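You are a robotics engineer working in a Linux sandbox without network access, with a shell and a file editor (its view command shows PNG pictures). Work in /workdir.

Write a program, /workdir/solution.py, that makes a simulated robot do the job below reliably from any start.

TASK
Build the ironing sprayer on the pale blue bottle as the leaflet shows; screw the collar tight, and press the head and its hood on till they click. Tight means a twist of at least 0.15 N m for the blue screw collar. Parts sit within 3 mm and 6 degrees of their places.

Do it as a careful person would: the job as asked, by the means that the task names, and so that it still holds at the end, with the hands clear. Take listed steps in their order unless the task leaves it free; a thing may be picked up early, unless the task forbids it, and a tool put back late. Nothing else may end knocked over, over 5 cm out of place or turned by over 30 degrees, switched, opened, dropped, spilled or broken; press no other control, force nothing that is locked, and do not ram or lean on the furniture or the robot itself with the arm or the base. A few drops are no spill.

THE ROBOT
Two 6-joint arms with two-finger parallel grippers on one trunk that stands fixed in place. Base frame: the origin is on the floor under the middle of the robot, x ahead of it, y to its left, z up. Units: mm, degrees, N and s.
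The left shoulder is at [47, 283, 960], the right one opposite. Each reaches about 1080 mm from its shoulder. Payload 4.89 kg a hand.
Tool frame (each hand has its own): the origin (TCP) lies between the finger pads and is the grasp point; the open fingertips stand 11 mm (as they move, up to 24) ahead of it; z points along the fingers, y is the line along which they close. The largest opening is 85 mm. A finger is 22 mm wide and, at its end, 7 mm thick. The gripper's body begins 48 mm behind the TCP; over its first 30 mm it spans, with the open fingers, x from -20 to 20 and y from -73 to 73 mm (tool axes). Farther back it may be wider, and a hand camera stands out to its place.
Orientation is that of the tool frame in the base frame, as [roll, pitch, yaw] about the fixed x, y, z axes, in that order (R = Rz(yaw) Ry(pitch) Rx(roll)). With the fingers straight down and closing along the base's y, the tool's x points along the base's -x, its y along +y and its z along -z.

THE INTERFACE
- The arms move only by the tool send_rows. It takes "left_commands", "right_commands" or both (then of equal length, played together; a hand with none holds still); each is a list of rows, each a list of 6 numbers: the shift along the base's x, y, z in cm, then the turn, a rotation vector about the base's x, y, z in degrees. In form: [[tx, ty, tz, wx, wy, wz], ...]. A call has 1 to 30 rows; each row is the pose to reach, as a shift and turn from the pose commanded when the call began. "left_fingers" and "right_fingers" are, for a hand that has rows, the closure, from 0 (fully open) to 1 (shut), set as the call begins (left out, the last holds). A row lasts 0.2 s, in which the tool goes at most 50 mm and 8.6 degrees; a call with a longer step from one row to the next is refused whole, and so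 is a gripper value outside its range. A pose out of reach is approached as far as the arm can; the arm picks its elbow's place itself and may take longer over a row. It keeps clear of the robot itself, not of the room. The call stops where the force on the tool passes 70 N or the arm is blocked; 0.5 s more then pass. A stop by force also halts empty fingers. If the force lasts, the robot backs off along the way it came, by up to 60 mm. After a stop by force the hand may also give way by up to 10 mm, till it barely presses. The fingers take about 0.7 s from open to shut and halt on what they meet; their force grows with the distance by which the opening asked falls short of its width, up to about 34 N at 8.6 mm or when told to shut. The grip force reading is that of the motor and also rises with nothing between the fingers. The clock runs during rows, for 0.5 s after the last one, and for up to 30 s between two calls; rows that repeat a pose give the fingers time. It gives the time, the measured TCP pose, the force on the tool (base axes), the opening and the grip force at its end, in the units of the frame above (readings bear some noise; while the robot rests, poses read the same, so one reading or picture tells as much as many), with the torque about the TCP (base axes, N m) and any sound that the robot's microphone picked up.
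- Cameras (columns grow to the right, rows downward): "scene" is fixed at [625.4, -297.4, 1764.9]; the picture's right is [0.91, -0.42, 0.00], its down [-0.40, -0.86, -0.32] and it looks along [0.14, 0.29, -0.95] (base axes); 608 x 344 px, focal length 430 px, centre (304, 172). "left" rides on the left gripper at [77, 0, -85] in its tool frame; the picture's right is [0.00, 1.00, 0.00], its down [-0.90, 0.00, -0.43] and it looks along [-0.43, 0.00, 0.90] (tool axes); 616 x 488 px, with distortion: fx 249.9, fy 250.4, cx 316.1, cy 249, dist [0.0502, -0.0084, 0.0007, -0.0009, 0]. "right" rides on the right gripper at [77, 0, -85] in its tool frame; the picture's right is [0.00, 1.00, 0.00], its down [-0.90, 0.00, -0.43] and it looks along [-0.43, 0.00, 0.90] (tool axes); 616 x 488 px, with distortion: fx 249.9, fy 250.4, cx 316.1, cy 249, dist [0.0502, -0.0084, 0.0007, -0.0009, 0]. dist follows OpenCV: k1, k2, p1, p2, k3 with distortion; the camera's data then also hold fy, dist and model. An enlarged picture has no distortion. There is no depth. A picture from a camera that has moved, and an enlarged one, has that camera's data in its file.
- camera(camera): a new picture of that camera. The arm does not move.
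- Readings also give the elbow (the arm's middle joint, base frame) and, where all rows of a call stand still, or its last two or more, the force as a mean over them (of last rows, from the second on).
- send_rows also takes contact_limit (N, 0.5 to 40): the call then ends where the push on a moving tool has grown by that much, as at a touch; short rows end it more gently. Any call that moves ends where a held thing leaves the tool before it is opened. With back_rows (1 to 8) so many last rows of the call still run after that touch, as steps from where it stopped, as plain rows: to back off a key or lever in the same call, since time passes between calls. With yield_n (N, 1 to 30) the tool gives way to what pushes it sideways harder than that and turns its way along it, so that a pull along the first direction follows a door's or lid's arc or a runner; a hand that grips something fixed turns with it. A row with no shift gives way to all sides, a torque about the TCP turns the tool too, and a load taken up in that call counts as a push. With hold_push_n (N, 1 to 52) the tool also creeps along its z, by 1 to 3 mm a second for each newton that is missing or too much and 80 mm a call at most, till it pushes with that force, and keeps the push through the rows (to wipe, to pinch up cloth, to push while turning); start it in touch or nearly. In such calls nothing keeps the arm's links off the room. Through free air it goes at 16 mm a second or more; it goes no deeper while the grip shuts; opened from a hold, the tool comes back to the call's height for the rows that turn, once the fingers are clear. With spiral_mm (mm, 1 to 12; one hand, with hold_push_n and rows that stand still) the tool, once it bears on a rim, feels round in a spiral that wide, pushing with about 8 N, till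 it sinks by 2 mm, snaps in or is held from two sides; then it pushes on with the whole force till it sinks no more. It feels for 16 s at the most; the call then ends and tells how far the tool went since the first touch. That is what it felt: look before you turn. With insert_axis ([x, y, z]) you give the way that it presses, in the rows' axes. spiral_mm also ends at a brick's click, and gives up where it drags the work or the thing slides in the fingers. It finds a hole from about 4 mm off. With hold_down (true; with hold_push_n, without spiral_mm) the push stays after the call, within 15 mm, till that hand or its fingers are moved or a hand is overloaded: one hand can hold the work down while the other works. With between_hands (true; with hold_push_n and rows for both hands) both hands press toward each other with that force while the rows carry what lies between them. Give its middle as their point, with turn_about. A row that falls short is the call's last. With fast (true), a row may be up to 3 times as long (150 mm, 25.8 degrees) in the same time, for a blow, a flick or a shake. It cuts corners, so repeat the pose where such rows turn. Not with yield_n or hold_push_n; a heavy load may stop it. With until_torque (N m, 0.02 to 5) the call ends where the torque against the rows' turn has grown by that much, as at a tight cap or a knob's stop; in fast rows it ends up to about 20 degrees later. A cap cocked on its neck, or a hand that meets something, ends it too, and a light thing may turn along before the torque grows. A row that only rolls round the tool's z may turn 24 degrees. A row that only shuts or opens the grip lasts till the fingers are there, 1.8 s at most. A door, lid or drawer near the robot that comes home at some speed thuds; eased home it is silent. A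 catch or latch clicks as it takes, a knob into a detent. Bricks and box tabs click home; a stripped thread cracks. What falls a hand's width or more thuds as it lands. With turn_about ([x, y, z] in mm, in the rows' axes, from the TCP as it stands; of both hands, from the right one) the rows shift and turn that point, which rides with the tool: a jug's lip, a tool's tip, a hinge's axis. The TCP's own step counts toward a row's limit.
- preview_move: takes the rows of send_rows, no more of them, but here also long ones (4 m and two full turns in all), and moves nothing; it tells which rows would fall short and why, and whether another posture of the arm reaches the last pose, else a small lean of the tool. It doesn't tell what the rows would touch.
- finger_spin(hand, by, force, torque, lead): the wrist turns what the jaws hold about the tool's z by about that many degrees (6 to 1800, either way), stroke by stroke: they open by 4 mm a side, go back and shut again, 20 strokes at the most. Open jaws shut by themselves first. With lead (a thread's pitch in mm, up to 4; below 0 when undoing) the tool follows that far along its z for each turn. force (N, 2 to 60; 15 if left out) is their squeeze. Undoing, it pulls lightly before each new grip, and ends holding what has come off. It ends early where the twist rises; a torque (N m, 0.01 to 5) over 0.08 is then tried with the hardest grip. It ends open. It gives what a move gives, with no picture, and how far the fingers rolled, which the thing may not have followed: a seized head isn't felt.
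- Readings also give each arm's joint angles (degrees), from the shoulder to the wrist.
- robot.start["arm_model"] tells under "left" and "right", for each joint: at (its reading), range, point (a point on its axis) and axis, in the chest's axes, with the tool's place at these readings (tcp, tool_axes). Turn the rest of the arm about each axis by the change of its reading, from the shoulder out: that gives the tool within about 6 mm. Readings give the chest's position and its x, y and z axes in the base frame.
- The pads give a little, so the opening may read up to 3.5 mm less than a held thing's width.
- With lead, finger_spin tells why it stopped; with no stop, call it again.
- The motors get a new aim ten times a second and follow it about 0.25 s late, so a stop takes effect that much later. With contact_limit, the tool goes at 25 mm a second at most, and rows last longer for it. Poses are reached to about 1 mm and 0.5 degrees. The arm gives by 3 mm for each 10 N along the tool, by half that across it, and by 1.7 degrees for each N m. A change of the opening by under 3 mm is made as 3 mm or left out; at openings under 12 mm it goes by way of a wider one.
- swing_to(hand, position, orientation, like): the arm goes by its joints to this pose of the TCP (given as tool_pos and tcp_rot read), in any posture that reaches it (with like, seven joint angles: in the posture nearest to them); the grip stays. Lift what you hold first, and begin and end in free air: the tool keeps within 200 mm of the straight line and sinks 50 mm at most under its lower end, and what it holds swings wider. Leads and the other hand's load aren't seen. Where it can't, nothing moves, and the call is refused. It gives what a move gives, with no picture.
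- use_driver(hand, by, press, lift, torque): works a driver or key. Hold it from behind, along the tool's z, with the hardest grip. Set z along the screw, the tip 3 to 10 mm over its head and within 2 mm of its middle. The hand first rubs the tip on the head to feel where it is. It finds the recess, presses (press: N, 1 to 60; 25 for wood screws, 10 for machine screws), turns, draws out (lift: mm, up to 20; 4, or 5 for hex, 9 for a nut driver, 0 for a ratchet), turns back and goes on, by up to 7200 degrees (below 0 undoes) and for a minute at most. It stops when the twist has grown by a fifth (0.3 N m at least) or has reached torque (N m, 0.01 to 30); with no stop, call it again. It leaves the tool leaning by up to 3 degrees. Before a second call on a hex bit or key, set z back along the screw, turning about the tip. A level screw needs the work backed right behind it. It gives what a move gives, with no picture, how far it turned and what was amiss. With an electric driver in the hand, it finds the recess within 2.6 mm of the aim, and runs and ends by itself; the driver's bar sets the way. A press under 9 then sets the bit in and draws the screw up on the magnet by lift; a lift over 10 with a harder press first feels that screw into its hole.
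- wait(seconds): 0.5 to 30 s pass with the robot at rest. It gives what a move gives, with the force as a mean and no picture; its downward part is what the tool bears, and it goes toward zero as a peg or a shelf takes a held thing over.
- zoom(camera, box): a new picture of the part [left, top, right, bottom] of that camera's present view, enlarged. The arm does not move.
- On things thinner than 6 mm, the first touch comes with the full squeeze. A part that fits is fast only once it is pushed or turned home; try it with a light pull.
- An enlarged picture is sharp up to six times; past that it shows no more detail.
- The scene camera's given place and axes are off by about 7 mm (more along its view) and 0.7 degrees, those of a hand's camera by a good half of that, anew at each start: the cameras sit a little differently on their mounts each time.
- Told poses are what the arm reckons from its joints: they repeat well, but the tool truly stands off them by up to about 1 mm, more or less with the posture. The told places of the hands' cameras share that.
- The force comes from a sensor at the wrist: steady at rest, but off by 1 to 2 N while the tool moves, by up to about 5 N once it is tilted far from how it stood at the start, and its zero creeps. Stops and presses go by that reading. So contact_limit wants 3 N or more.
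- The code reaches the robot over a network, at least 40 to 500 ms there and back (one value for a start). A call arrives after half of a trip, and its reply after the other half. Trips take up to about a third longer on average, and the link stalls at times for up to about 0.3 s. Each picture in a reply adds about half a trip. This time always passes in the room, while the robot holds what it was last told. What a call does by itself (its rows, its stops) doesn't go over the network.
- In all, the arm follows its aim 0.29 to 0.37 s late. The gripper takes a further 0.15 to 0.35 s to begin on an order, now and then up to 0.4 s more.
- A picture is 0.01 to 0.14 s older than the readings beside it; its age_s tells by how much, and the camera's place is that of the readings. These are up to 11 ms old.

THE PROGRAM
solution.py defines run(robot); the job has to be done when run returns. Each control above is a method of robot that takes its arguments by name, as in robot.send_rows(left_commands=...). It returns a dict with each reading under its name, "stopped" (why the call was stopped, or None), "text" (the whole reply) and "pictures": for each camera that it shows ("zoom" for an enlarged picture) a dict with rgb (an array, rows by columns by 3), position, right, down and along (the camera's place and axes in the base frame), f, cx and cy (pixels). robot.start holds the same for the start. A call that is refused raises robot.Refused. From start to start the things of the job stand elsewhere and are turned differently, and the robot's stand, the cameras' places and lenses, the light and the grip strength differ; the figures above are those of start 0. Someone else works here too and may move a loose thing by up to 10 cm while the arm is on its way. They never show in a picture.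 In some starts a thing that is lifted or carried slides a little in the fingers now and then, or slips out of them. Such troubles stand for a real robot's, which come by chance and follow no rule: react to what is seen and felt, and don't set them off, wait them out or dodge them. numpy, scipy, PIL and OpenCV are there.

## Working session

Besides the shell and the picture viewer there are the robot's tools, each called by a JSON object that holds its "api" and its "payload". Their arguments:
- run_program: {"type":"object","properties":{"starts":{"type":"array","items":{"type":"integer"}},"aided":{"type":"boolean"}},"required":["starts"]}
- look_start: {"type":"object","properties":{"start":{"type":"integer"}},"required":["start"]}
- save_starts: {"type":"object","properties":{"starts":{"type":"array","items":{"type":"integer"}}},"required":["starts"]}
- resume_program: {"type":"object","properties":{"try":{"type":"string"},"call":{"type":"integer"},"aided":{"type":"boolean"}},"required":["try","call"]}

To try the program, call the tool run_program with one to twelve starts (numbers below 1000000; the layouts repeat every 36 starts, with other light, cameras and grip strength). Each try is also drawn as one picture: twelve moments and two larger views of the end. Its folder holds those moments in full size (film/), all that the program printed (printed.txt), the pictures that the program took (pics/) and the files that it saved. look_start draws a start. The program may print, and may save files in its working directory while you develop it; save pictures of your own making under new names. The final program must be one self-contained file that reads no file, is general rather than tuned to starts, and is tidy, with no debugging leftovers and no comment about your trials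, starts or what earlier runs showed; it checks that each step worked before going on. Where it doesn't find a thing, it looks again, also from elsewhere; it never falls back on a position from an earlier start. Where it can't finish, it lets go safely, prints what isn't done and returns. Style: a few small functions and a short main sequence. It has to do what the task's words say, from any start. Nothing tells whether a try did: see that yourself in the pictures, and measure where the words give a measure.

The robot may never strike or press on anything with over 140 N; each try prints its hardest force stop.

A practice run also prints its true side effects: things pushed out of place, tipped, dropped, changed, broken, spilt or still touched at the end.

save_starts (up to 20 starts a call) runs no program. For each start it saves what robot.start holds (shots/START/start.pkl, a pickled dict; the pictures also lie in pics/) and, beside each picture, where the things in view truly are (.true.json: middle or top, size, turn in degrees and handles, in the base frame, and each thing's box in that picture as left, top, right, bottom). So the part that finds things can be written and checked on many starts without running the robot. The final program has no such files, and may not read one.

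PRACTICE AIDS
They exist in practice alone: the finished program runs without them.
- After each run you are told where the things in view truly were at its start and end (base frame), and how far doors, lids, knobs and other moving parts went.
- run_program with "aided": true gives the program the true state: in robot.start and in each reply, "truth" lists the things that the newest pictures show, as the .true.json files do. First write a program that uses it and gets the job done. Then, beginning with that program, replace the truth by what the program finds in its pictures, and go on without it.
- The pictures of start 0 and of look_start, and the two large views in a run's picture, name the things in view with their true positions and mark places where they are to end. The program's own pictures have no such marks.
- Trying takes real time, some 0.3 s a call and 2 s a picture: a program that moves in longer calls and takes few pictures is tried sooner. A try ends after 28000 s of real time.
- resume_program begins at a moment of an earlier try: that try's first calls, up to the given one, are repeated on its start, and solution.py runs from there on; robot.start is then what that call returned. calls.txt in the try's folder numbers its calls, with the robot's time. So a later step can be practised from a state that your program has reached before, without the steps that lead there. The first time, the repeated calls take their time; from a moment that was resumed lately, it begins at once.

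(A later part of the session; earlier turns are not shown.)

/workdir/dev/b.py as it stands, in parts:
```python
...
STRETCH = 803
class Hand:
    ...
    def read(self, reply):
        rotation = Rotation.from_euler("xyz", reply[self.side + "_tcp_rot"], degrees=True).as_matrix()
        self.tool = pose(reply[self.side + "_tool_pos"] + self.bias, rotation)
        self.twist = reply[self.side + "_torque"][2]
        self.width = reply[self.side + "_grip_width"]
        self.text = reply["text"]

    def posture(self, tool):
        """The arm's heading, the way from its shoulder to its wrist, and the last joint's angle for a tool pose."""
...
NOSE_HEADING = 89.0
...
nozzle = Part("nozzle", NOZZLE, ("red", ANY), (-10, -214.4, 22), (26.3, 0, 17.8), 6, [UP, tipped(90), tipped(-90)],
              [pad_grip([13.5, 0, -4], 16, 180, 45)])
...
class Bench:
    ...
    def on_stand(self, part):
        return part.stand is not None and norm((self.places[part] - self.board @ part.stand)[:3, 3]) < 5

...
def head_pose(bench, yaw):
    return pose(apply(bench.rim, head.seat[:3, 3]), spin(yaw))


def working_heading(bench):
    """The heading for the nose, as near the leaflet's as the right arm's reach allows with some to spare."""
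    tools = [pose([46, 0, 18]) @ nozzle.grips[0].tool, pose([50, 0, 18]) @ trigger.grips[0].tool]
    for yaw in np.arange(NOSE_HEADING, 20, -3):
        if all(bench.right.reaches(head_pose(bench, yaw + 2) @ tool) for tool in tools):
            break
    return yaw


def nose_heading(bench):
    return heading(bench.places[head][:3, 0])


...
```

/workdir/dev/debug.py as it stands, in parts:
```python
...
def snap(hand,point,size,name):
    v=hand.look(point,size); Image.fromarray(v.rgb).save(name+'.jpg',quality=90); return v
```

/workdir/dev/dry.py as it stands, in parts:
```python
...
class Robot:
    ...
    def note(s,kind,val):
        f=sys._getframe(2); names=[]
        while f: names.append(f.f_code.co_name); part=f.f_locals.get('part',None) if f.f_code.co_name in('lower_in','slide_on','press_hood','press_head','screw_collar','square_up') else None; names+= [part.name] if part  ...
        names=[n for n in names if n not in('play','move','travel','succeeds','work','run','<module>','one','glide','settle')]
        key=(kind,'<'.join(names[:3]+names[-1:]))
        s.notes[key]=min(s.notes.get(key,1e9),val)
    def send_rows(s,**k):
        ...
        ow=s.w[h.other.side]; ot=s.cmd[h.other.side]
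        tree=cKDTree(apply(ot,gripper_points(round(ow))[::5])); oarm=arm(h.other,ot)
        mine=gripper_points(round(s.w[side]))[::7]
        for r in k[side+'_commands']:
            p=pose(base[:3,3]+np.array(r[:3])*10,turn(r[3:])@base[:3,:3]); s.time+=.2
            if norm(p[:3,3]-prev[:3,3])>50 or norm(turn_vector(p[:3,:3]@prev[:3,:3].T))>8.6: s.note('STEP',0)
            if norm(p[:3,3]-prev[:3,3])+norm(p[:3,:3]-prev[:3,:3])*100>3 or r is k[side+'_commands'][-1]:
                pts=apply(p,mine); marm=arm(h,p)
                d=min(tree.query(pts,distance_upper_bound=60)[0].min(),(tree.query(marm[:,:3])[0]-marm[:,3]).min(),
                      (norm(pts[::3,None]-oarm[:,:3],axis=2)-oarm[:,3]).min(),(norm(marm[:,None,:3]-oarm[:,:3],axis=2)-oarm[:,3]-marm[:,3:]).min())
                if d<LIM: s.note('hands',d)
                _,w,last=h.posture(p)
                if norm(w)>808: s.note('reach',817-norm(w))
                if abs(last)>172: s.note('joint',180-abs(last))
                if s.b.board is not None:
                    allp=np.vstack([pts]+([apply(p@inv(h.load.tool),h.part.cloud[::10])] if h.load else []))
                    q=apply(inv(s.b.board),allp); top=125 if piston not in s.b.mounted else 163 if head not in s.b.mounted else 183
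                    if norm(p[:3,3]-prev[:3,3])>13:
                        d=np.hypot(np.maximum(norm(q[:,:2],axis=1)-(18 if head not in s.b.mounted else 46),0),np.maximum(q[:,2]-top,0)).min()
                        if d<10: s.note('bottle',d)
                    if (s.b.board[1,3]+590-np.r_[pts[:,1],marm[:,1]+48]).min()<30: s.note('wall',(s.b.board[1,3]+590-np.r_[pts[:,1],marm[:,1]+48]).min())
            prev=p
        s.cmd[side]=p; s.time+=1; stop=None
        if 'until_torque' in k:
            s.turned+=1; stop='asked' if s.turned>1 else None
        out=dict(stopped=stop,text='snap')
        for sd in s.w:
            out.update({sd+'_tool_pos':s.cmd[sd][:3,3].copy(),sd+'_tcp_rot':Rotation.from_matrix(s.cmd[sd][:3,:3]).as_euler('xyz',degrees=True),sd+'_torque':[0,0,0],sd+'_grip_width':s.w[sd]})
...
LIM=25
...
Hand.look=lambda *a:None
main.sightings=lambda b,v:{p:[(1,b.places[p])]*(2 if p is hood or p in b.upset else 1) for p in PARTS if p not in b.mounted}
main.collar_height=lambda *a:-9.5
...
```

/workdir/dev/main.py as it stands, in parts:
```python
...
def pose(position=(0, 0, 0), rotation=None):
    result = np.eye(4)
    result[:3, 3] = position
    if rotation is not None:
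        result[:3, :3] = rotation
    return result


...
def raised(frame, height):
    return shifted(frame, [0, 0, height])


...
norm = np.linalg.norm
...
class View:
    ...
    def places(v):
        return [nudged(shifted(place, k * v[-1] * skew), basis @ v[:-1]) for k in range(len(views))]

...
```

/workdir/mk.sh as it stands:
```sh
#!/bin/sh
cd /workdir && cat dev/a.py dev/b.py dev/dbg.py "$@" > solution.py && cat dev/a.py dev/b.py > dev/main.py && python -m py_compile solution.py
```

```bash
cd /workdir && python - <<'E'
s=open('dev/b.py').read()
a=s.index('def working_heading(');b=s.index('def nose_heading(')
s=s[:a]+'''def working_heading(bench):
    """The heading for the nose while its parts go on: as near the leaflet's as the right arm's reach allows."""
    def strain(yaw):
        _, wrist, last = bench.right.posture(head_pose(bench, yaw) @ pose([46, 0, 18]) @ nozzle.grips[0].tool)
        return max(norm(wrist), STRETCH - 3) + 100 * (abs(last) > 162)

    return min(np.arange(NOSE_HEADING, 20, -3), key=strain)


'''+s[b:]
open('dev/b.py','w').write(s)
s=open('dev/dry.py').read()
s=s.replace("main.sightings=lambda b,v:{p:[(1,b.places[p])]","def snap(b,p):\n    q=b.places[p]\n    if b.on_stand(p): return q\n    rest=min(p.rests,key=lambda r:norm(r[2,:3]-q[2,:3])); return raised(q,762+rest[2,3]-q[2,3])\nmain.sightings=lambda b,v:{p:[(1,snap(b,p))]")
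s=s.replace("if norm(w)>808: s.note","if norm(w)>814.5 or norm(w)>811.5 and norm(p[:3,3]-prev[:3,3])<5 and h.load: s.note")
s=s.replace("if d<10: s.note('bottle',d)","if d<10 and norm(p[:3,3]-prev[:3,3])>16: s.note('bottle',d)")
s=s.replace("""                d=min(tree.query""","""                ds=(tree.query""").replace("""marm[:,3:]).min())
""","""marm[:,3:]).min()); d=min(ds)
""").replace("if d<LIM: s.note('hands',d)","if d<LIM: s.note(f'hands{np.argmin(ds)}',d)")
open('dev/dry.py','w').write(s)
E
./mk.sh && timeout 570 python dev/dry.py 29 0 12 8 5 33 1 22 25 23 9 14 2 3 2>&1 | cut -c1-200
```

```text
The sprayer is built.
29 [935.   0.] spr:Rpr5 hoo:Rpr8 calls 360 6s
     bottle 10 line_up<lower_in<seal<seal
     bottle 8 line_up<lower_in<bush<bush
     bottle 8 line_up<lower_in<collar<collar
     bottle 6 screw_collar<collar<collar
     hands0 4 screw_collar<collar<collar
     hands0 6 open_to<screw_collar<collar<collar
     bottle 8 line_up<press_head<head<head
     bottle 1 carry_to<bring_to_head<slide_on<trigger
     bottle 8 handle_head<set_straight<square_up<head
The sprayer is built.
0 [835.   0.] calls 320 5s
     reach 5 carry_to<line_up<lower_in<seal
     bottle 10 line_up<lower_in<seal<seal
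     reach 4 carry_to<line_up<lower_in<piston
     bottle 8 line_up<lower_in<bush<bush
     bottle 8 line_up<lower_in<collar<collar
     bottle 6 screw_collar<collar<collar
     hands0 4 screw_collar<collar<collar
     hands0 6 open_to<screw_collar<collar<collar
     bottle 8 line_up<press_head<head<head
     bottle 1 carry_to<bring_to_head<slide_on<trigger
The sprayer is built.
12 [885. 150.] calls 330 4s
     bottle 10 line_up<lower_in<seal<seal
     bottle 8 line_up<lower_in<bush<bush
     bottle 8 line_up<lower_in<collar<collar
     bottle 6 screw_collar<collar<collar
     hands0 4 screw_collar<collar<collar
     hands0 6 open_to<screw_collar<collar<collar
     bottle 8 line_up<press_head<head<head
     bottle 8 handle_head<set_straight<square_up<head
The sprayer is built.
8 [935.  50.] hoo:Rpr8 calls 350 5s
     bottle 10 line_up<lower_in<seal<seal
     reach 2 carry_to<line_up<lower_in<spring
     bottle 8 line_up<lower_in<bush<bush
     bottle 8 line_up<lower_in<collar<collar
     bottle 6 screw_collar<collar<collar
     hands0 4 screw_collar<collar<collar
     hands0 6 open_to<screw_collar<collar<collar
     bottle 8 line_up<press_head<head<head
     bottle 8 handle_head<set_straight<square_up<head
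The sprayer is built.
5 [785.   0.] hoo:Rpr8 calls 339 6s
     reach 5 carry_to<line_up<lower_in<seal
     bottle 10 line_up<lower_in<seal<seal
     reach 5 carry_to<line_up<lower_in<spring
     bottle 8 line_up<lower_in<bush<bush
     reach 5 carry_to<line_up<lower_in<collar
     bottle 8 line_up<lower_in<collar<collar
     bottle 6 screw_collar<collar<collar
     hands0 4 screw_collar<collar<collar
     hands0 6 open_to<screw_collar<collar<collar
     bottle 8 line_up<press_head<head<head
     bottle 1 carry_to<bring_to_head<slide_on<trigger
The sprayer is built.
33 [785.  50.] sea:L0r1 calls 317 5s
     reach 5 carry_to<line_up<lower_in<seal
     bottle 10 line_up<lower_in<seal<seal
     bottle 8 line_up<lower_in<bush<bush
     bottle 8 line_up<lower_in<collar<collar
     bottle 6 screw_collar<collar<collar
     hands0 4 screw_collar<collar<collar
     hands0 6 open_to<screw_collar<collar<collar
     bottle 8 line_up<press_head<head<head
     bottle 1 carry_to<bring_to_head<slide_on<trigger
The sprayer is built.
1 [785. 100.] calls 315 5s
     bottle 10 line_up<lower_in<seal<seal
     bottle 8 line_up<lower_in<bush<bush
     bottle 8 line_up<lower_in<collar<collar
     bottle 6 screw_collar<collar<collar
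     hands0 4 screw_collar<collar<collar
     hands0 6 open_to<screw_collar<collar<collar
     bottle 8 line_up<press_head<head<head
     bottle 1 carry_to<bring_to_head<slide_on<trigger
     reach 4 carry_to<bring_to_head<press_hood<hood
The sprayer is built.
22 [785. 150.] hoo:Rpr8 calls 331 5s
     bottle 10 line_up<lower_in<seal<seal
     bottle 8 line_up<lower_in<bush<bush
     bottle 8 line_up<lower_in<collar<collar
     bottle 6 screw_collar<collar<collar
     hands0 4 screw_collar<collar<collar
     hands0 6 open_to<screw_collar<collar<collar
     bottle 8 line_up<press_head<head<head
     bottle 1 carry_to<bring_to_head<slide_on<trigger
The sprayer is built.
25 [835.  50.] calls 315 4s
     bottle 10 line_up<lower_in<seal<seal
     bottle 8 line_up<lower_in<bush<bush
     bottle 8 line_up<lower_in<collar<collar
     bottle 6 screw_collar<collar<collar
     hands0 4 screw_collar<collar<collar
     hands0 6 open_to<screw_collar<collar<collar
     bottle 8 line_up<press_head<head<head
     bottle 1 carry_to<bring_to_head<slide_on<trigger
The sprayer is built.
23 [835. 100.] calls 321 4s
     reach 5 carry_to<line_up<lower_in<seal
     bottle 10 line_up<lower_in<seal<seal
     reach 5 carry_to<line_up<lower_in<ball
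     bottle 8 line_up<lower_in<bush<bush
     bottle 8 line_up<lower_in<collar<collar
     bottle 6 screw_collar<collar<collar
     hands0 4 screw_collar<collar<collar
     hands0 6 open_to<screw_collar<collar<collar
     bottle 8 line_up<press_head<head<head
     bottle 1 carry_to<bring_to_head<slide_on<trigger
The sprayer is built.
9 [835. 150.] calls 334 5s
     reach 5 carry_to<line_up<lower_in<seal
     bottle 10 line_up<lower_in<seal<seal
     reach 5 carry_to<line_up<lower_in<ball
     bottle 8 line_up<lower_in<bush<bush
     bottle 8 line_up<lower_in<collar<collar
     bottle 6 screw_collar<collar<collar
     hands0 4 screw_collar<collar<collar
     hands0 6 open_to<screw_collar<collar<collar
     bottle 8 line_up<press_head<head<head
     bottle 1 carry_to<bring_to_head<slide_on<trigger
     bottle 8 handle_head<set_straight<square_up<head
The sprayer is built.
14 [885.   0.] hoo:Rpr8 calls 331 5s
     bottle 10 line_up<lower_in<seal<seal
     bottle 8 line_up<lower_in<bush<bush
     bottle 8 line_up<lower_in<collar<collar
     bottle 6 screw_collar<collar<collar
     hands0 4 screw_collar<collar<collar
     hands0 6 open_to<screw_collar<collar<collar
     bottle 8 line_up<press_head<head<head
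     bottle 1 carry_to<bring_to_head<slide_on<trigger
The sprayer is built.
2 [885.  50.] spr:R0r2 calls 317 5s
     reach 4 carry_to<line_up<lower_in<seal
     bottle 10 line_up<lower_in<seal<seal
     bottle 8 line_up<lower_in<bush<bush
     bottle 8 line_up<lower_in<collar<collar
     bottle 6 screw_collar<collar<collar
     hands0 4 screw_collar<collar<collar
     hands0 6 open_to<screw_collar<collar<collar
     bottle 8 line_up<press_head<head<head
     bottle 1 carry_to<bring_to_head<slide_on<trigger
The sprayer is built.
3 [885. 100.] bal:L0r3 hoo:Rpr8 calls 347 5s
     bottle 10 line_up<lower_in<seal<seal
     bottle 8 line_up<lower_in<bush<bush
     bottle 8 line_up<lower_in<collar<collar
     bottle 6 screw_collar<collar<collar
     hands0 4 screw_collar<collar<collar
     hands0 6 open_to<screw_collar<collar<collar
     bottle 8 line_up<press_head<head<head
     bottle 1 carry_to<bring_to_head<slide_on<trigger
     bottle 8 handle_head<set_straight<square_up<head
```

```bash
cd /workdir && for k in 20 30; do sed -i -E "s/hand.other.watch\(bench.rim, toward - [0-9]+ \* hand.sign\)/hand.other.watch(bench.rim, toward - $k * hand.sign)/" dev/b.py; ./mk.sh; echo "== $k"; sed -i 's/^LIM=25/LIM=40/' dev/dry.py; timeout 280 python dev/dry.py 29 0 12 8 5 22 2>&1 | grep -v 'bottle\|built\|reach [45]' | cut -c1-200; done
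```

```text
== 20
29 [935.   0.] spr:Rpr5 hoo:Rpr8 calls 360 6s
     hands0 2 screw_collar<collar<collar
     hands0 15 open_to<screw_collar<collar<collar
     hands1 5 screw_collar<collar<collar
     hands1 5 open_to<screw_collar<collar<collar
     hands0 36 park<handle_head<set_straight<hood
     hands0 34 park<handle_head<set_straight<head
0 [835.   0.] calls 320 4s
     hands0 2 screw_collar<collar<collar
     hands0 15 open_to<screw_collar<collar<collar
     hands1 5 screw_collar<collar<collar
     hands1 5 open_to<screw_collar<collar<collar
12 [885. 150.] calls 330 4s
     hands0 2 screw_collar<collar<collar
     hands0 15 open_to<screw_collar<collar<collar
     hands1 5 screw_collar<collar<collar
     hands1 5 open_to<screw_collar<collar<collar
     hands0 30 watch<check_head<set_straight<trigger
     hands0 30 park<survey<find<trigger
     hands0 30 watch<check_head<set_straight<nozzle
     hands0 30 park<survey<find<nozzle
     hands0 30 watch<check_head<set_straight<hood
     hands0 33 park<handle_head<set_straight<hood
     hands0 30 park<survey<find<hood
     hands0 25 watch<check_head<set_straight<head
     hands0 31 park<handle_head<set_straight<head
     hands0 25 park<park
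8 [935.  50.] hoo:Rpr8 calls 350 5s
     reach 2 carry_to<line_up<lower_in<spring
     hands0 2 screw_collar<collar<collar
     hands0 15 open_to<screw_collar<collar<collar
     hands1 5 screw_collar<collar<collar
     hands1 5 open_to<screw_collar<collar<collar
     hands0 33 watch<check_head<set_straight<trigger
     hands0 33 park<survey<find<trigger
     hands0 33 watch<check_head<set_straight<nozzle
     hands0 33 park<survey<find<nozzle
     hands0 33 watch<check_head<set_straight<hood
     hands0 34 park<handle_head<set_straight<hood
     hands0 33 park<survey<find<hood
     hands0 29 watch<check_head<set_straight<head
     hands0 32 park<handle_head<set_straight<head
     hands0 29 park<park
5 [785.   0.] hoo:Rpr8 calls 339 7s
     hands0 2 screw_collar<collar<collar
     hands0 15 open_to<screw_collar<collar<collar
     hands1 5 screw_collar<collar<collar
     hands1 5 open_to<screw_collar<collar<collar
22 [785. 150.] hoo:Rpr8 calls 331 7s
     hands0 2 screw_collar<collar<collar
     hands0 15 open_to<screw_collar<collar<collar
     hands1 5 screw_collar<collar<collar
     hands1 5 open_to<screw_collar<collar<collar
== 30
29 [935.   0.] spr:Rpr5 hoo:Rpr8 calls 360 9s
     hands0 2 screw_collar<collar<collar
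     hands1 -18 screw_collar<collar<collar
     hands1 -18 open_to<screw_collar<collar<collar
     hands0 14 open_to<release<screw_collar<collar
     hands0 19 release<screw_collar<collar<collar
     hands0 36 park<handle_head<set_straight<hood
     hands0 34 park<handle_head<set_straight<head
0 [835.   0.] calls 320 6s
     hands0 2 screw_collar<collar<collar
     hands1 -18 screw_collar<collar<collar
     hands1 -18 open_to<screw_collar<collar<collar
     hands0 14 open_to<release<screw_collar<collar
     hands0 19 release<screw_collar<collar<collar
12 [885. 150.] calls 330 9s
     hands0 2 screw_collar<collar<collar
     hands1 -19 screw_collar<collar<collar
     hands1 -19 open_to<screw_collar<collar<collar
     hands0 14 open_to<release<screw_collar<collar
     hands0 19 release<screw_collar<collar<collar
     hands0 30 watch<check_head<set_straight<trigger
     hands0 30 park<survey<find<trigger
     hands0 30 watch<check_head<set_straight<nozzle
     hands0 30 park<survey<find<nozzle
     hands0 30 watch<check_head<set_straight<hood
     hands0 33 park<handle_head<set_straight<hood
     hands0 30 park<survey<find<hood
     hands0 25 watch<check_head<set_straight<head
     hands0 31 park<handle_head<set_straight<head
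     hands0 25 park<park
8 [935.  50.] hoo:Rpr8 calls 350 12s
     reach 2 carry_to<line_up<lower_in<spring
     hands0 2 screw_collar<collar<collar
     hands1 -18 screw_collar<collar<collar
     hands1 -18 open_to<screw_collar<collar<collar
     hands0 14 open_to<release<screw_collar<collar
     hands0 19 release<screw_collar<collar<collar
     hands0 33 watch<check_head<set_straight<trigger
     hands0 33 park<survey<find<trigger
     hands0 33 watch<check_head<set_straight<nozzle
     hands0 33 park<survey<find<nozzle
     hands0 33 watch<check_head<set_straight<hood
     hands0 34 park<handle_head<set_straight<hood
     hands0 33 park<survey<find<hood
     hands0 29 watch<check_head<set_straight<head
     hands0 32 park<handle_head<set_straight<head
     hands0 29 park<park
5 [785.   0.] hoo:Rpr8 calls 339 13s
     hands0 2 screw_collar<collar<collar
     hands1 -19 screw_collar<collar<collar
     hands1 -19 open_to<screw_collar<collar<collar
     hands0 14 open_to<release<screw_collar<collar
     hands0 19 release<screw_collar<collar<collar
22 [785. 150.] hoo:Rpr8 calls 331 13s
     hands0 2 screw_collar<collar<collar
     hands1 -19 screw_collar<collar<collar
     hands1 -19 open_to<screw_collar<collar<collar
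     hands0 14 open_to<release<screw_collar<collar
     hands0 19 release<screw_collar<collar<collar
```

```bash
cd /workdir && for k in 5 15; do sed -i -E "s/hand.other.watch\(bench.rim, toward [-+] [0-9]+ \* hand.sign\)/hand.other.watch(bench.rim, toward + $k * hand.sign)/" dev/b.py; ./mk.sh; echo "== $k"; timeout 280 python dev/dry.py 29 0 12 8 5 22 2>&1 | grep 'screw_collar\|calls' | grep -v bottle | cut -c1-200; done
```

```text
== 5
29 [935.   0.] spr:Rpr5 hoo:Rpr8 calls 360 9s
     hands0 34 screw_collar<collar<collar
     hands0 34 open_to<screw_collar<collar<collar
0 [835.   0.] calls 320 6s
     hands0 34 screw_collar<collar<collar
     hands0 34 open_to<screw_collar<collar<collar
12 [885. 150.] calls 330 6s
     hands0 34 screw_collar<collar<collar
     hands0 34 open_to<screw_collar<collar<collar
8 [935.  50.] hoo:Rpr8 calls 350 7s
     hands0 34 screw_collar<collar<collar
     hands0 34 open_to<screw_collar<collar<collar
5 [785.   0.] hoo:Rpr8 calls 339 9s
     hands0 34 screw_collar<collar<collar
     hands0 34 open_to<screw_collar<collar<collar
22 [785. 150.] hoo:Rpr8 calls 331 9s
     hands0 34 screw_collar<collar<collar
     hands0 34 open_to<screw_collar<collar<collar
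== 15
29 [935.   0.] spr:Rpr5 hoo:Rpr8 calls 360 10s
0 [835.   0.] calls 320 9s
12 [885. 150.] calls 330 6s
8 [935.  50.] hoo:Rpr8 calls 350 7s
5 [785.   0.] hoo:Rpr8 calls 339 8s
22 [785. 150.] hoo:Rpr8 calls 331 6s
```

```bash
cd /workdir && sed -i -E "s/hand.other.watch\(bench.rim, toward [-+] [0-9]+ \* hand.sign\)/hand.other.watch(bench.rim, toward + 5 * hand.sign)/" dev/b.py; sed -i 's/^LIM=40/LIM=24/' dev/dry.py; ./mk.sh; timeout 500 python dev/dry.py $(seq 0 35) 2>&1 | grep -v 'bottle [1689]\|built\|reach [45]' | cut -c1-200
```

```text
0 [835.   0.] calls 320 11s
1 [785. 100.] calls 315 6s
2 [885.  50.] spr:R0r2 calls 317 6s
3 [885. 100.] bal:L0r3 hoo:Rpr8 calls 347 7s
4 [885. 100.] hoo:Rpr8 calls 351 6s
5 [785.   0.] hoo:Rpr8 calls 339 6s
6 [885.  50.] hoo:Rpr8 calls 339 5s
7 [885.  50.] hoo:Rpr8 calls 335 5s
8 [935.  50.] hoo:Rpr8 calls 350 5s
     reach 2 carry_to<line_up<lower_in<spring
9 [835. 150.] calls 334 5s
10 [835.   0.] calls 316 5s
11 [835.   0.] hoo:Rpr8 calls 333 5s
12 [885. 150.] calls 330 5s
13 [835. 150.] hoo:R0r1 calls 329 5s
14 [885.   0.] hoo:Rpr8 calls 331 5s
15 [885.   0.] hoo:Rpr8 calls 334 5s
16 [885.   0.] calls 320 5s
17 [935.  50.] hoo:Rpr8 calls 348 5s
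     reach 3 carry_to<line_up<lower_in<piston
18 [885. 100.] spr:Rpr8 hoo:Rpr8 calls 363 8s
19 [785. 100.] hoo:Rpr8 calls 334 5s
20 [835. 150.] calls 332 5s
21 [835.   0.] calls 316 4s
22 [785. 150.] hoo:Rpr8 calls 331 5s
23 [835. 100.] calls 321 4s
24 [785.   0.] bal:L0r1 hoo:Rpr8 calls 335 5s
25 [835.  50.] calls 315 4s
26 [785. 150.] calls 316 4s
27 [785.   0.] calls 316 5s
28 [835. 100.] calls 317 4s
29 [935.   0.] spr:Rpr5 hoo:Rpr8 calls 360 6s
30 [835. 150.] hoo:Rpr8 calls 347 5s
31 [835.   0.] hoo:Rpr8 calls 339 5s
32 [835. 100.] calls 316 4s
33 [785.  50.] sea:L0r1 calls 317 5s
34 [835. 100.] calls 317 5s
35 [835. 100.] calls 316 5s
```

{"api": "run_program", "payload": {"starts": [0,12,8,33], "aided": true}}

```text
start 0: the program ran to its end; ended at 1165 s after 619 calls; force stops 0; side effects: none; picture: runs/036_start0/film.png
truly, at the start (base frame, mm): black neck seal middle [715.0, 110.0, 774.0], turned -90.0 degrees; white pump barrel middle [641.0, 77.0, 788.0], turned 15.0 degrees; long dip tube middle [715.0, 240.0, 802.0], turned -90.0 degrees; steel valve ball middle [820.0, 120.0, 782.0], turned -90.0 degrees; steel return spring middle [753.0, 82.0, 774.0], turned 171.0 degrees; green pump piston middle [776.0, 26.0, 785.0], turned 33.0 degrees; yellow guide bush middle [715.0, -110.0, 774.0], turned -90.0 degrees; blue trigger middle [825.0, -119.0, 806.0], turned -90.0 degrees; red spray nozzle middle [825.0, -205.0, 784.0], turned -90.0 degrees; blue screw collar middle [797.0, -346.0, 773.0], turned 172.0 degrees; white spray head middle [715.0, -259.0, 789.0], turned -90.0 degrees; blue head hood middle [715.0, -163.0, 773.0], turned -37.0 degrees
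truly, at the end (base frame, mm): black neck seal middle [835.0, 1.0, 885.0], turned -124.0 degrees; white pump barrel middle [835.0, 1.0, 867.0], turned 12.0 degrees; long dip tube middle [835.0, 0.0, 813.0], turned -113.0 degrees; steel return spring middle [835.0, 0.0, 865.0], turned 171.0 degrees; green pump piston middle [835.0, 1.0, 900.0], turned 7.0 degrees; yellow guide bush middle [835.0, 1.0, 892.0], turned -106.0 degrees; blue trigger middle [835.0, 27.0, 911.0], turned -91.0 degrees; red spray nozzle middle [835.0, 37.0, 930.0], turned -91.0 degrees; blue screw collar middle [835.0, 0.0, 888.0], turned -172.0 degrees; white spray head middle [835.0, 13.0, 927.0], turned -91.0 degrees; blue head hood middle [835.0, -2.0, 934.0], turned -91.0 degrees
truly, parts that move: top left built-in cupboard drawer slides from 0 (shut) to 353 (open) mm: 0 at the start, 0 to 0 on the way, 0 at the end; left built-in cupboard door turns from 0 (shut) to 108 (open) degrees: 0 at the start, 0 to 0 on the way, 0 at the end
The sprayer is built.

start 12: the program ran to its end; ended at 2381 s after 988 calls; force stops 0; side effects: none; picture: runs/036_start12/film.png
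truly, at the start (base frame, mm): black neck seal middle [765.0, 260.0, 774.0], turned -90.0 degrees; white pump barrel middle [730.0, 200.0, 788.0], turned 1.0 degrees; long dip tube middle [765.0, 390.0, 802.0], turned -90.0 degrees; steel return spring middle [831.0, 212.0, 774.0], turned 132.0 degrees; green pump piston middle [787.0, 114.0, 785.0], turned -145.0 degrees; yellow guide bush middle [765.0, 40.0, 774.0], turned -90.0 degrees; blue trigger middle [875.0, 31.0, 806.0], turned -90.0 degrees; red spray nozzle middle [875.0, -55.0, 784.0], turned -90.0 degrees; blue screw collar middle [747.0, -9.0, 773.0], turned 159.0 degrees; white spray head middle [765.0, -109.0, 789.0], turned -90.0 degrees; blue head hood middle [836.0, -190.0, 773.0], turned -154.0 degrees
truly, at the end (base frame, mm): black neck seal middle [886.0, 151.0, 885.0], turned -59.0 degrees; white pump barrel middle [886.0, 151.0, 867.0], turned 151.0 degrees; long dip tube middle [885.0, 151.0, 813.0], turned -100.0 degrees; green pump piston middle [886.0, 151.0, 900.0], turned -150.0 degrees; yellow guide bush middle [886.0, 151.0, 892.0], turned -89.0 degrees; blue trigger middle [903.0, 172.0, 910.0], turned -130.0 degrees; red spray nozzle middle [732.0, -54.0, 771.0], turned -23.0 degrees; blue screw collar middle [885.0, 150.0, 888.0], turned 149.0 degrees; white spray head middle [894.0, 160.0, 926.0], turned -130.0 degrees; blue head hood middle [836.0, -190.0, 773.0], turned -154.0 degrees
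truly, parts that move: top left built-in cupboard drawer slides from 0 (shut) to 353 (open) mm: 0 at the start, 0 to 0 on the way, 0 at the end; left built-in cupboard door turns from 0 (shut) to 108 (open) degrees: 0 at the start, 0 to 0 on the way, 0 at the end
Trouble: the barrel was not found
Trouble: the barrel was not found
Trouble: the barrel was not found
Trouble: the barrel was not found
Trouble: the trigger is not seen in its place
Trouble: the trigger was not found
Trouble: the trigger was not found
Trouble: the trigger was not found
Trouble: the trigger was not found
Trouble: the trigger was not found
Trouble: the trigger was not found
Trouble: the trigger was not found
Not done: slide on the trigger; slide on the nozzle; press on the hood; set the head straight

start 8: the program ran to its end; ended at 565 s after 243 calls; force stops 0; side effects: none; picture: runs/036_start8/film.png
truly, at the start (base frame, mm): black neck seal middle [815.0, 160.0, 774.0], turned -90.0 degrees; white pump barrel middle [737.0, 156.0, 788.0], turned 72.0 degrees; long dip tube middle [815.0, 290.0, 802.0], turned -90.0 degrees; steel return spring middle [884.0, 24.0, 774.0], turned -95.0 degrees; green pump piston middle [866.0, 126.0, 785.0], turned -57.0 degrees; yellow guide bush middle [815.0, -60.0, 774.0], turned -90.0 degrees; blue trigger middle [925.0, -69.0, 806.0], turned -90.0 degrees; red spray nozzle middle [925.0, -155.0, 784.0], turned -90.0 degrees; blue screw collar middle [846.0, -144.0, 773.0], turned 103.0 degrees; white spray head middle [815.0, -209.0, 789.0], turned -90.0 degrees; blue head hood middle [896.0, -297.0, 773.0], turned 32.0 degrees
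truly, at the end (base frame, mm): black neck seal middle [933.0, 49.0, 891.0], turned -34.0 degrees; white pump barrel middle [737.0, 156.0, 788.0], turned 72.0 degrees; long dip tube middle [815.0, 290.0, 802.0], turned -90.0 degrees; steel return spring middle [884.0, 24.0, 774.0], turned -95.0 degrees; green pump piston middle [866.0, 126.0, 785.0], turned -57.0 degrees; yellow guide bush middle [815.0, -60.0, 774.0], turned -90.0 degrees; blue trigger middle [925.0, -69.0, 806.0], turned -90.0 degrees; red spray nozzle middle [925.0, -155.0, 784.0], turned -90.0 degrees; blue screw collar middle [846.0, -144.0, 773.0], turned 103.0 degrees; white spray head middle [815.0, -209.0, 789.0], turned -90.0 degrees; blue head hood middle [896.0, -297.0, 773.0], turned 32.0 degrees
truly, parts that move: top left built-in cupboard drawer slides from 0 (shut) to 353 (open) mm: 0 at the start, 0 to 0 on the way, 0 at the end
Trouble: stopped in row 3 (left hand): the held thing left the tool; the commanded pose is now the measured one
Trouble: the seal was not found
Trouble: the seal was not found
Trouble: the seal was not found
Trouble: the seal was not found
Trouble: the seal was not found
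Trouble: the seal was not found
Not done: put on the seal; put on the barrel; put on the dip tube; put on the ball; put on the spring; put on the piston; put on the bush; put on the collar; screw the collar tight; press on the head; slide on the trigger; slide on the nozzle; press on the hood; set the head straight

start 33: the program ran to its end; ended at 1188 s after 644 calls; force stops 0; side effects: none; picture: runs/036_start33/film.png
truly, at the start (base frame, mm): black neck seal middle [665.0, 160.0, 774.0], turned -90.0 degrees; white pump barrel middle [611.0, 163.0, 788.0], turned -169.0 degrees; long dip tube middle [665.0, 290.0, 802.0], turned -90.0 degrees; steel valve ball middle [770.0, 170.0, 782.0], turned -90.0 degrees; steel return spring middle [795.0, 105.0, 774.0], turned -25.0 degrees; green pump piston middle [706.0, 163.0, 785.0], turned 70.0 degrees; yellow guide bush middle [665.0, -60.0, 774.0], turned -90.0 degrees; blue trigger middle [775.0, -69.0, 806.0], turned -90.0 degrees; red spray nozzle middle [775.0, -155.0, 784.0], turned -90.0 degrees; blue screw collar middle [683.0, -119.0, 773.0], turned -88.0 degrees; white spray head middle [665.0, -209.0, 789.0], turned -90.0 degrees; blue head hood middle [746.0, -208.0, 773.0], turned -73.0 degrees; pale blue sprayer bottle middle [785.0, 50.0, 824.0], turned -90.0 degrees; sprayer work board middle [740.0, 50.0, 794.0], turned -90.0 degrees
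truly, at the end (base frame, mm): black neck seal middle [785.0, 51.0, 885.0], turned -121.0 degrees; white pump barrel middle [785.0, 51.0, 867.0], turned -178.0 degrees; long dip tube middle [784.0, 51.0, 813.0], turned -121.0 degrees; steel valve ball middle [784.0, 51.0, 854.0], turned -110.0 degrees; steel return spring middle [784.0, 51.0, 865.0], turned 47.0 degrees; green pump piston middle [785.0, 51.0, 900.0], turned 59.0 degrees; yellow guide bush middle [785.0, 51.0, 892.0], turned -92.0 degrees; blue trigger middle [785.0, 77.0, 911.0], turned -91.0 degrees; red spray nozzle middle [786.0, 88.0, 930.0], turned -91.0 degrees; blue screw collar middle [785.0, 50.0, 888.0], turned -100.0 degrees; white spray head middle [785.0, 63.0, 927.0], turned -91.0 degrees; blue head hood middle [785.0, 48.0, 934.0], turned -91.0 degrees
truly, parts that move: top left built-in cupboard drawer slides from 0 (shut) to 353 (open) mm: 0 at the start, 0 to 0 on the way, 0 at the end; left built-in cupboard door turns from 0 (shut) to 108 (open) degrees: 0 at the start, 0 to 0 on the way, 0 at the end
Trouble: the nozzle does not go onto the nose
The sprayer is built.
```

```bash
cd /workdir; sed -n '/== press_head/,$p' runs/036_start0/log.txt | cut -c1-190 | grep -v 'bottle\|measure_held'; grep -n 'press_till_click\|press_hood' runs/036_start0/trace.txt | cut -c1-190
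```

```text
== press_head head c384 938s
  survey 11 right c387 head:1.32x1 trigger:1.24x1 nozzle:1.41x1 hood:0.89x8[-120, -162]
  take head right [0] w=18.0 yaw=-90 lean=45 room=8
  f040_HEAD take c390: [ 713.76 -271.05  775.56] d=[-0.69 -0.69  0.  ] up=[0. 0.] yaw=89.8 s=1.00
  heading 89.0
  f041_grp find_axis c403: [834.08  -0.82 886.06] d=[-0.11  0.42  0.  ] up=[0. 0.] yaw=0.1 s=0.68
  [408 send_rows t=788.3] heard: snap | stopped in row 18 (right hand): contact
== slide_on trigger c411 1037s
  heading 89.0
  HEAD c418 [-0.46  0.93  0.97] nod=1.6 roll=0.9 yaw=89.2 slack {} [0.89, 0.89, 0.89]
   T blue trigger [825.0, -119.0, 806.0] -90.0 0 [779.0, 834.0]
   T red spray nozzle [825.0, -205.0, 784.0] -90.0 0 [776.0, 792.0]
   T white spray head [835.0, 12.0, 926.0] -91.0 2 [912.0, 941.0]
   T blue head hood [715.0, -163.0, 773.0] -37.0 0 [762.0, 785.0]
  survey 12 right c421 trigger:1.26x1 nozzle:1.40x1 hood:0.89x8[-121, -162]
  take trigger right [0] w=16.0 yaw=-90 lean=45 room=8
  f044_grp take c424: [ 823.61 -124.29  825.06] d=[-0.7   0.46  0.  ] up=[0. 0.] yaw=89.9 s=0.85
  HEAD c438 [-0.22  0.84  1.02] nod=1.6 roll=0.1 yaw=89.0 slack {} [0.91, 0.91, 0.91]
  offset [-65.01  -0.49  60.72]
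  lean 0.48
  HEAD c444 [-0.61  1.09  0.82] nod=1.7 roll=0.2 yaw=89.0 slack {} [0.91, 0.91, 0.91]
  offset [30.66  0.23  0.08]
  lean 0.46
  HEAD c452 [-0.34  0.53  0.76] nod=0.7 roll=0.3 yaw=89.0 slack {} [0.89, 0.89, 0.89]
  offset [21.53  0.46  0.06]
  lean 0.51
  HEAD c458 [-0.3   0.52  0.89] nod=0.6 roll=0.8 yaw=89.0 slack {} [0.88, 0.87, 0.87]
  offset [8.87 0.36 0.03]
  lean 0.27
  HEAD c464 [-0.27  0.31  0.9 ] nod=0.1 roll=0.9 yaw=88.4 slack {} [0.88, 0.87, 0.88]
  offset [-0.33  0.32 -0.28]
== slide_on nozzle c468 1217s
  heading 89.0
  HEAD c475 [-0.58  2.09  1.2 ] nod=4.1 roll=0.7 yaw=89.2 slack {'trigger': 0.0} [0.54, 0.52, 0.83, 0.9, 0.82, 0.85]
   T blue trigger [835.0, 27.0, 910.0] -92.0 4 [881.0, 938.0]
   T red spray nozzle [825.0, -205.0, 784.0] -90.0 0 [776.0, 792.0]
   T white spray head [835.0, 14.0, 926.0] -91.0 4 [910.0, 942.0]
   T blue head hood [715.0, -163.0, 773.0] -37.0 0 [762.0, 785.0]
  survey 13 right c478 nozzle:1.39x1 hood:0.89x8[-120, -163]
  take nozzle right [0] w=16.0 yaw=-90 lean=45 room=8
  f056_NOZZLE take c481: [ 823.85 -214.48  783.56] d=[-0.55  1.16  0.  ] up=[0. 0.] yaw=89.8 s=0.84
  HEAD c496 [-0.1   1.91  0.85] nod=4.4 roll=0.1 yaw=88.9 slack {'trigger': -0.0} [0.87, 0.89, 0.91, 0.87]
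  offset [-64.83  -1.04  34.77]
  lean 0.52
  HEAD c502 [-0.59  2.62  1.08] nod=4.2 roll=0.6 yaw=89.2 slack {'trigger': -0.1} [0.84, 0.83, 0.82, 0.83]
  offset [19.91 -0.93  0.31]
  lean 0.46
  HEAD c511 [-0.24  1.9   1.06] nod=4.3 roll=0.7 yaw=89.5 slack {'trigger': 0.3} [0.82, 0.79, 0.8, 0.8]
  offset [11.37  0.37  0.81]
  lean -0.45
  HEAD c518 [-0.55  2.16  1.19] nod=3.7 roll=1.0 yaw=90.0 slack {'trigger': -0.1} [0.74, 0.87, 0.81, 0.84]
  offset [-0.28 -0.7   0.38]
== press_hood hood c522 1358s
  heading 89.0
  HEAD c529 [-0.4   2.12  1.17] nod=4.5 roll=0.8 yaw=89.3 slack {'trigger': -0.1, 'nozzle': -0.3} [0.87, 0.9, 0.87, 0.96, 0.87]
   T blue trigger [835.0, 27.0, 910.0] -91.0 4 [881.0, 938.0]
   T red spray nozzle [836.0, 39.0, 928.0] -91.0 4 [920.0, 937.0]
   T white spray head [835.0, 14.0, 926.0] -91.0 4 [910.0, 942.0]
   T blue head hood [715.0, -163.0, 773.0] -37.0 0 [762.0, 785.0]
== handle_head c529 1376s
  HEAD c548 [0.15 2.38 1.11] nod=2.2 roll=-1.2 yaw=88.8 slack {'trigger': -0.1, 'nozzle': -0.2} [0.53, 0.85, 0.9, 0.84, 0.93, 0.85]
   T blue trigger [836.0, 28.0, 911.0] -91.0 2 [883.0, 939.0]
   T red spray nozzle [836.0, 38.0, 930.0] -91.0 2 [921.0, 938.0]
   T white spray head [835.0, 14.0, 927.0] -91.0 2 [912.0, 941.0]
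   T blue head hood [715.0, -163.0, 773.0] -37.0 0 [762.0, 785.0]
  survey 14 right c551 hood:0.89x8[-121, -162]
  inspect hood n=4 [ 712.85 -164.2   761.56] up=[0. 0. 1.] yaw=-214 s=0.50
   T blue head hood [715.0, -163.0, 773.0] -37.0 0 [762.0, 785.0]
  take hood right [0] w=25.0 yaw=-34 lean=45 room=3
  f068_HOOD take c559: [ 713.29 -164.21  761.56] d=[ 0.44 -0.02  0.  ] up=[0. 0.] yaw=142.4 s=1.00
  HEAD c574 [0.25 1.91 0.96] nod=2.3 roll=-1.5 yaw=88.6 slack {'trigger': 0.1, 'nozzle': -0.2} [0.85, 0.93, 0.86, 0.96, 0.82]
  offset [-65.44   0.54  34.31]
  HEAD c579 [0.3 2.2 1. ] nod=2.1 roll=-1.1 yaw=89.2 slack {'trigger': 0.1, 'nozzle': -0.0} [0.74, 0.8, 0.86, 0.95, 0.85]
  offset [-2.39  0.48 25.12]
  [587 send_rows t=1089.9] heard: snap | stopped in row 12 (right hand): contact
== square_up head c590 1569s
  HEAD c597 [0.17 2.44 0.89] nod=2.1 roll=-2.2 yaw=89.3 slack {'trigger': 0.4, 'nozzle': 0.2} [0.77, 0.79, 0.92, 0.94, 0.75]
   T blue trigger [836.0, 28.0, 911.0] -91.0 4 [882.0, 939.0]
   T red spray nozzle [835.0, 38.0, 930.0] -91.0 4 [921.0, 938.0]
   T white spray head [835.0, 14.0, 926.0] -91.0 4 [911.0, 941.0]
   T blue head hood [834.0, -2.0, 934.0] -91.0 4 [921.0, 947.0]
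== handle_head c597 1588s
  HEAD c617 [-0.46  1.26  0.78] nod=1.0 roll=0.7 yaw=89.6 slack {'trigger': 0.5, 'nozzle': 0.2} [0.55, 0.75, 0.75, 0.87, 0.96, 0.74]
   T blue trigger [835.0, 27.0, 911.0] -91.0 1 [883.0, 939.0]
   T red spray nozzle [835.0, 37.0, 930.0] -91.0 1 [922.0, 939.0]
   T white spray head [835.0, 13.0, 927.0] -91.0 1 [913.0, 941.0]
   T blue head hood [835.0, -2.0, 934.0] -91.0 1 [922.0, 946.0]
end c619 1688s
326:408 move<press_till_click right n=20 [835.8, -10.2, 941.1] [179.5, -45.8, 89.5] F=[-1.3, 2.4, 5.5] T=[-0.4, -0.09, -0.15] w=18.0 g=26.6
327:409 move<press_till_click right n=2 [835.1, -10.5, 941.8] [-178.9, -44.6, 88.4] F=[-0.5, 2.8, 4.3] T=[-0.41, -0.08, -0.1] w=18.0 g=26.1
434:583 settle<press_hood right n=2 [834.5, -14.0, 968.6] [177.9, -43.3, 91.4] F=[-1.1, 2.4, 1.5] T=[-0.42, -0.1, -0.14] w=24.9 g=26.6
435:584 settle<press_hood right n=2 [833.9, -12.5, 968.6] [177.6, -43.8, 91.1] F=[-1.1, 2.3, 2.0] T=[-0.46, -0.12, -0.12] w=24.9 g=25.9
438:587 move<press_till_click right n=14 [836.0, -12.9, 948.1] [176.9, -44.5, 91.8] F=[-2.5, 1.8, 4.9] T=[-0.42, -0.06, -0.1] w=24.9 g=26.2
439:588 move<press_till_click right n=2 [835.0, -12.6, 948.6] [177.7, -43.2, 90.7] F=[-1.6, 2.1, 5.2] T=[-0.4, -0.14, -0.15] w=24.9 g=25.7
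```

View /workdir/runs/036_start0/film.png

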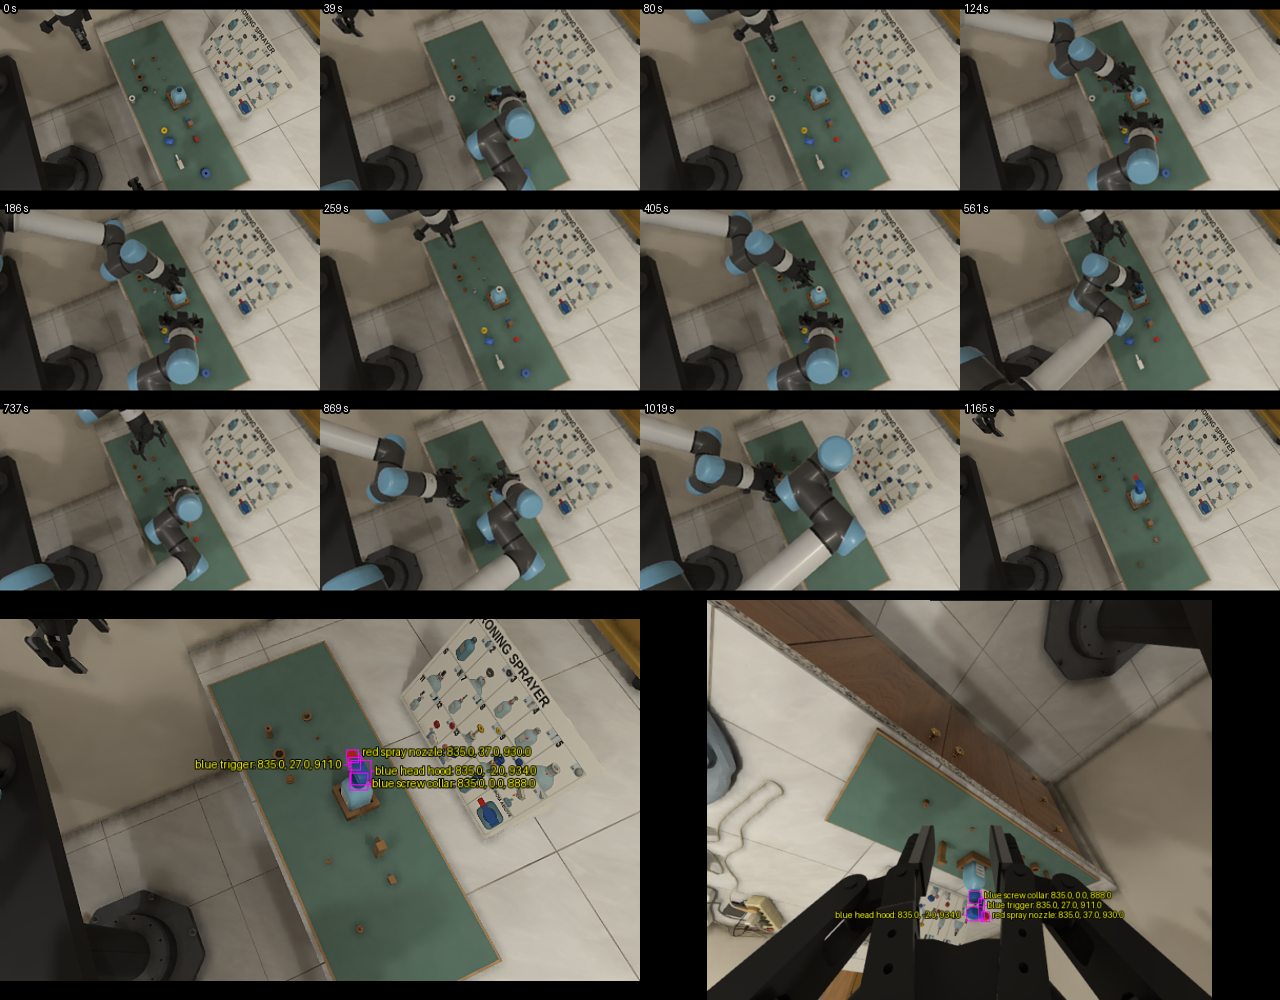

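```bash
cd /workdir && for d in runs/02[0-6]_start5 runs/01[5-9]_start5; do echo $d $(cat $d/log.txt $d/printed.txt 2>/dev/null | grep -i 'hood' | tail -2 | cut -c1-220); done; sed -n '/== press_hood/,$p' runs/036_start33/log.txt | cut -c1-150 | grep -v 'bottle\|measure_held' | tail -22; ls runs/036_start0/pics | tail -3
```

```text
runs/020_start5
runs/021_start5
runs/022_start5
runs/023_start5
runs/024_start5 T blue head hood [783.0, -3.0, 936.0] -139.0 6 [922.0, 949.0] fit007_HOOD by run: [784.71 -1.69 923.2 ] d=[ 0.49 -0.14 -0.1 ] up=[3.83 3.04] yaw=41.8 score 0.19
runs/025_start5 T blue head hood [784.0, -1.0, 934.0] -140.0 3 [921.0, 947.0] fit005_HOOD by run: [783.92 -0.5 923.26] d=[-2.8 -1.32 0.37] up=[3.03 3.01] yaw=40.9 score 0.47
runs/026_start5 T blue head hood [783.0, -2.0, 934.0] -140.0 4 [921.0, 947.0] fit005_HOOD by run: [782.57 -2.35 923.52] d=[-1.03 -1.14 0.28] up=[2.7 2.83] yaw=40.6 score 0.85
runs/015_start5
runs/016_start5
runs/017_start5 T blue head hood [792.0, -311.0, 773.0] 38.0 0 [762.0, 785.0] T blue head hood [792.0, -311.0, 773.0] 38.0 0 [762.0, 785.0]
runs/018_start5 T blue head hood [792.0, -311.0, 773.0] 38.0 0 [762.0, 785.0] T blue head hood [792.0, -311.0, 773.0] 38.0 0 [762.0, 785.0]
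runs/019_start5
  inspect hood n=6 [ 745.88 -207.95  762.1 ] up=[0. 0. 1.] yaw=-252 s=0.81
   T blue head hood [746.0, -208.0, 773.0] -73.0 0 [762.0, 785.0]
  take hood right [0] w=25.0 yaw=-72 lean=45 room=8
  f078_HOOD take c584: [ 746.41 -208.44  762.1 ] d=[ 0.53 -0.49  0.  ] up=[0. 0.] yaw=107.2 s=1.00
  HEAD c599 [0.24 0.86 1.09] nod=3.9 roll=0.0 yaw=88.8 slack {'trigger': -0.1, 'nozzle': -0.4} [0.81, 0.93, 0.87, 0.83, 0.87]
  offset [-63.53  -0.33  35.48]
  HEAD c604 [0.63 1.6  0.45] nod=3.7 roll=0.6 yaw=89.4 slack {'trigger': 0.3, 'nozzle': 0.1} [0.86, 0.86, 0.91, 0.92, 0.76]
  offset [-1.95  0.63 25.32]
  [612 send_rows t=1114.1] heard: snap | stopped in row 12 (right hand): contact
== square_up head c615 1654s
  HEAD c622 [0.49 1.36 1.44] nod=4.9 roll=0.1 yaw=89.5 slack {'trigger': 0.5, 'nozzle': 0.0} [0.72, 0.82, 0.85, 0.92, 0.67]
   T blue trigger [785.0, 77.0, 910.0] -90.0 4 [882.0, 938.0]
   T red spray nozzle [786.0, 89.0, 929.0] -90.0 4 [920.0, 937.0]
   T white spray head [785.0, 64.0, 926.0] -90.0 4 [910.0, 942.0]
   T blue head hood [785.0, 49.0, 934.0] -90.0 4 [921.0, 947.0]
== handle_head c622 1676s
  HEAD c642 [0.39 1.91 0.55] nod=1.4 roll=1.0 yaw=89.1 slack {'trigger': 0.0, 'nozzle': -1.1} [0.47, 0.62, 0.66, 0.7, 0.88, 0.92, 0.72]
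   T blue trigger [785.0, 77.0, 911.0] -91.0 1 [883.0, 939.0]
   T red spray nozzle [786.0, 88.0, 930.0] -91.0 1 [922.0, 938.0]
   T white spray head [785.0, 63.0, 927.0] -91.0 1 [912.0, 941.0]
   T blue head hood [785.0, 48.0, 934.0] -91.0 1 [922.0, 946.0]
end c644 1775s
673_zoom.png
674_zoom.json
674_zoom.png
```

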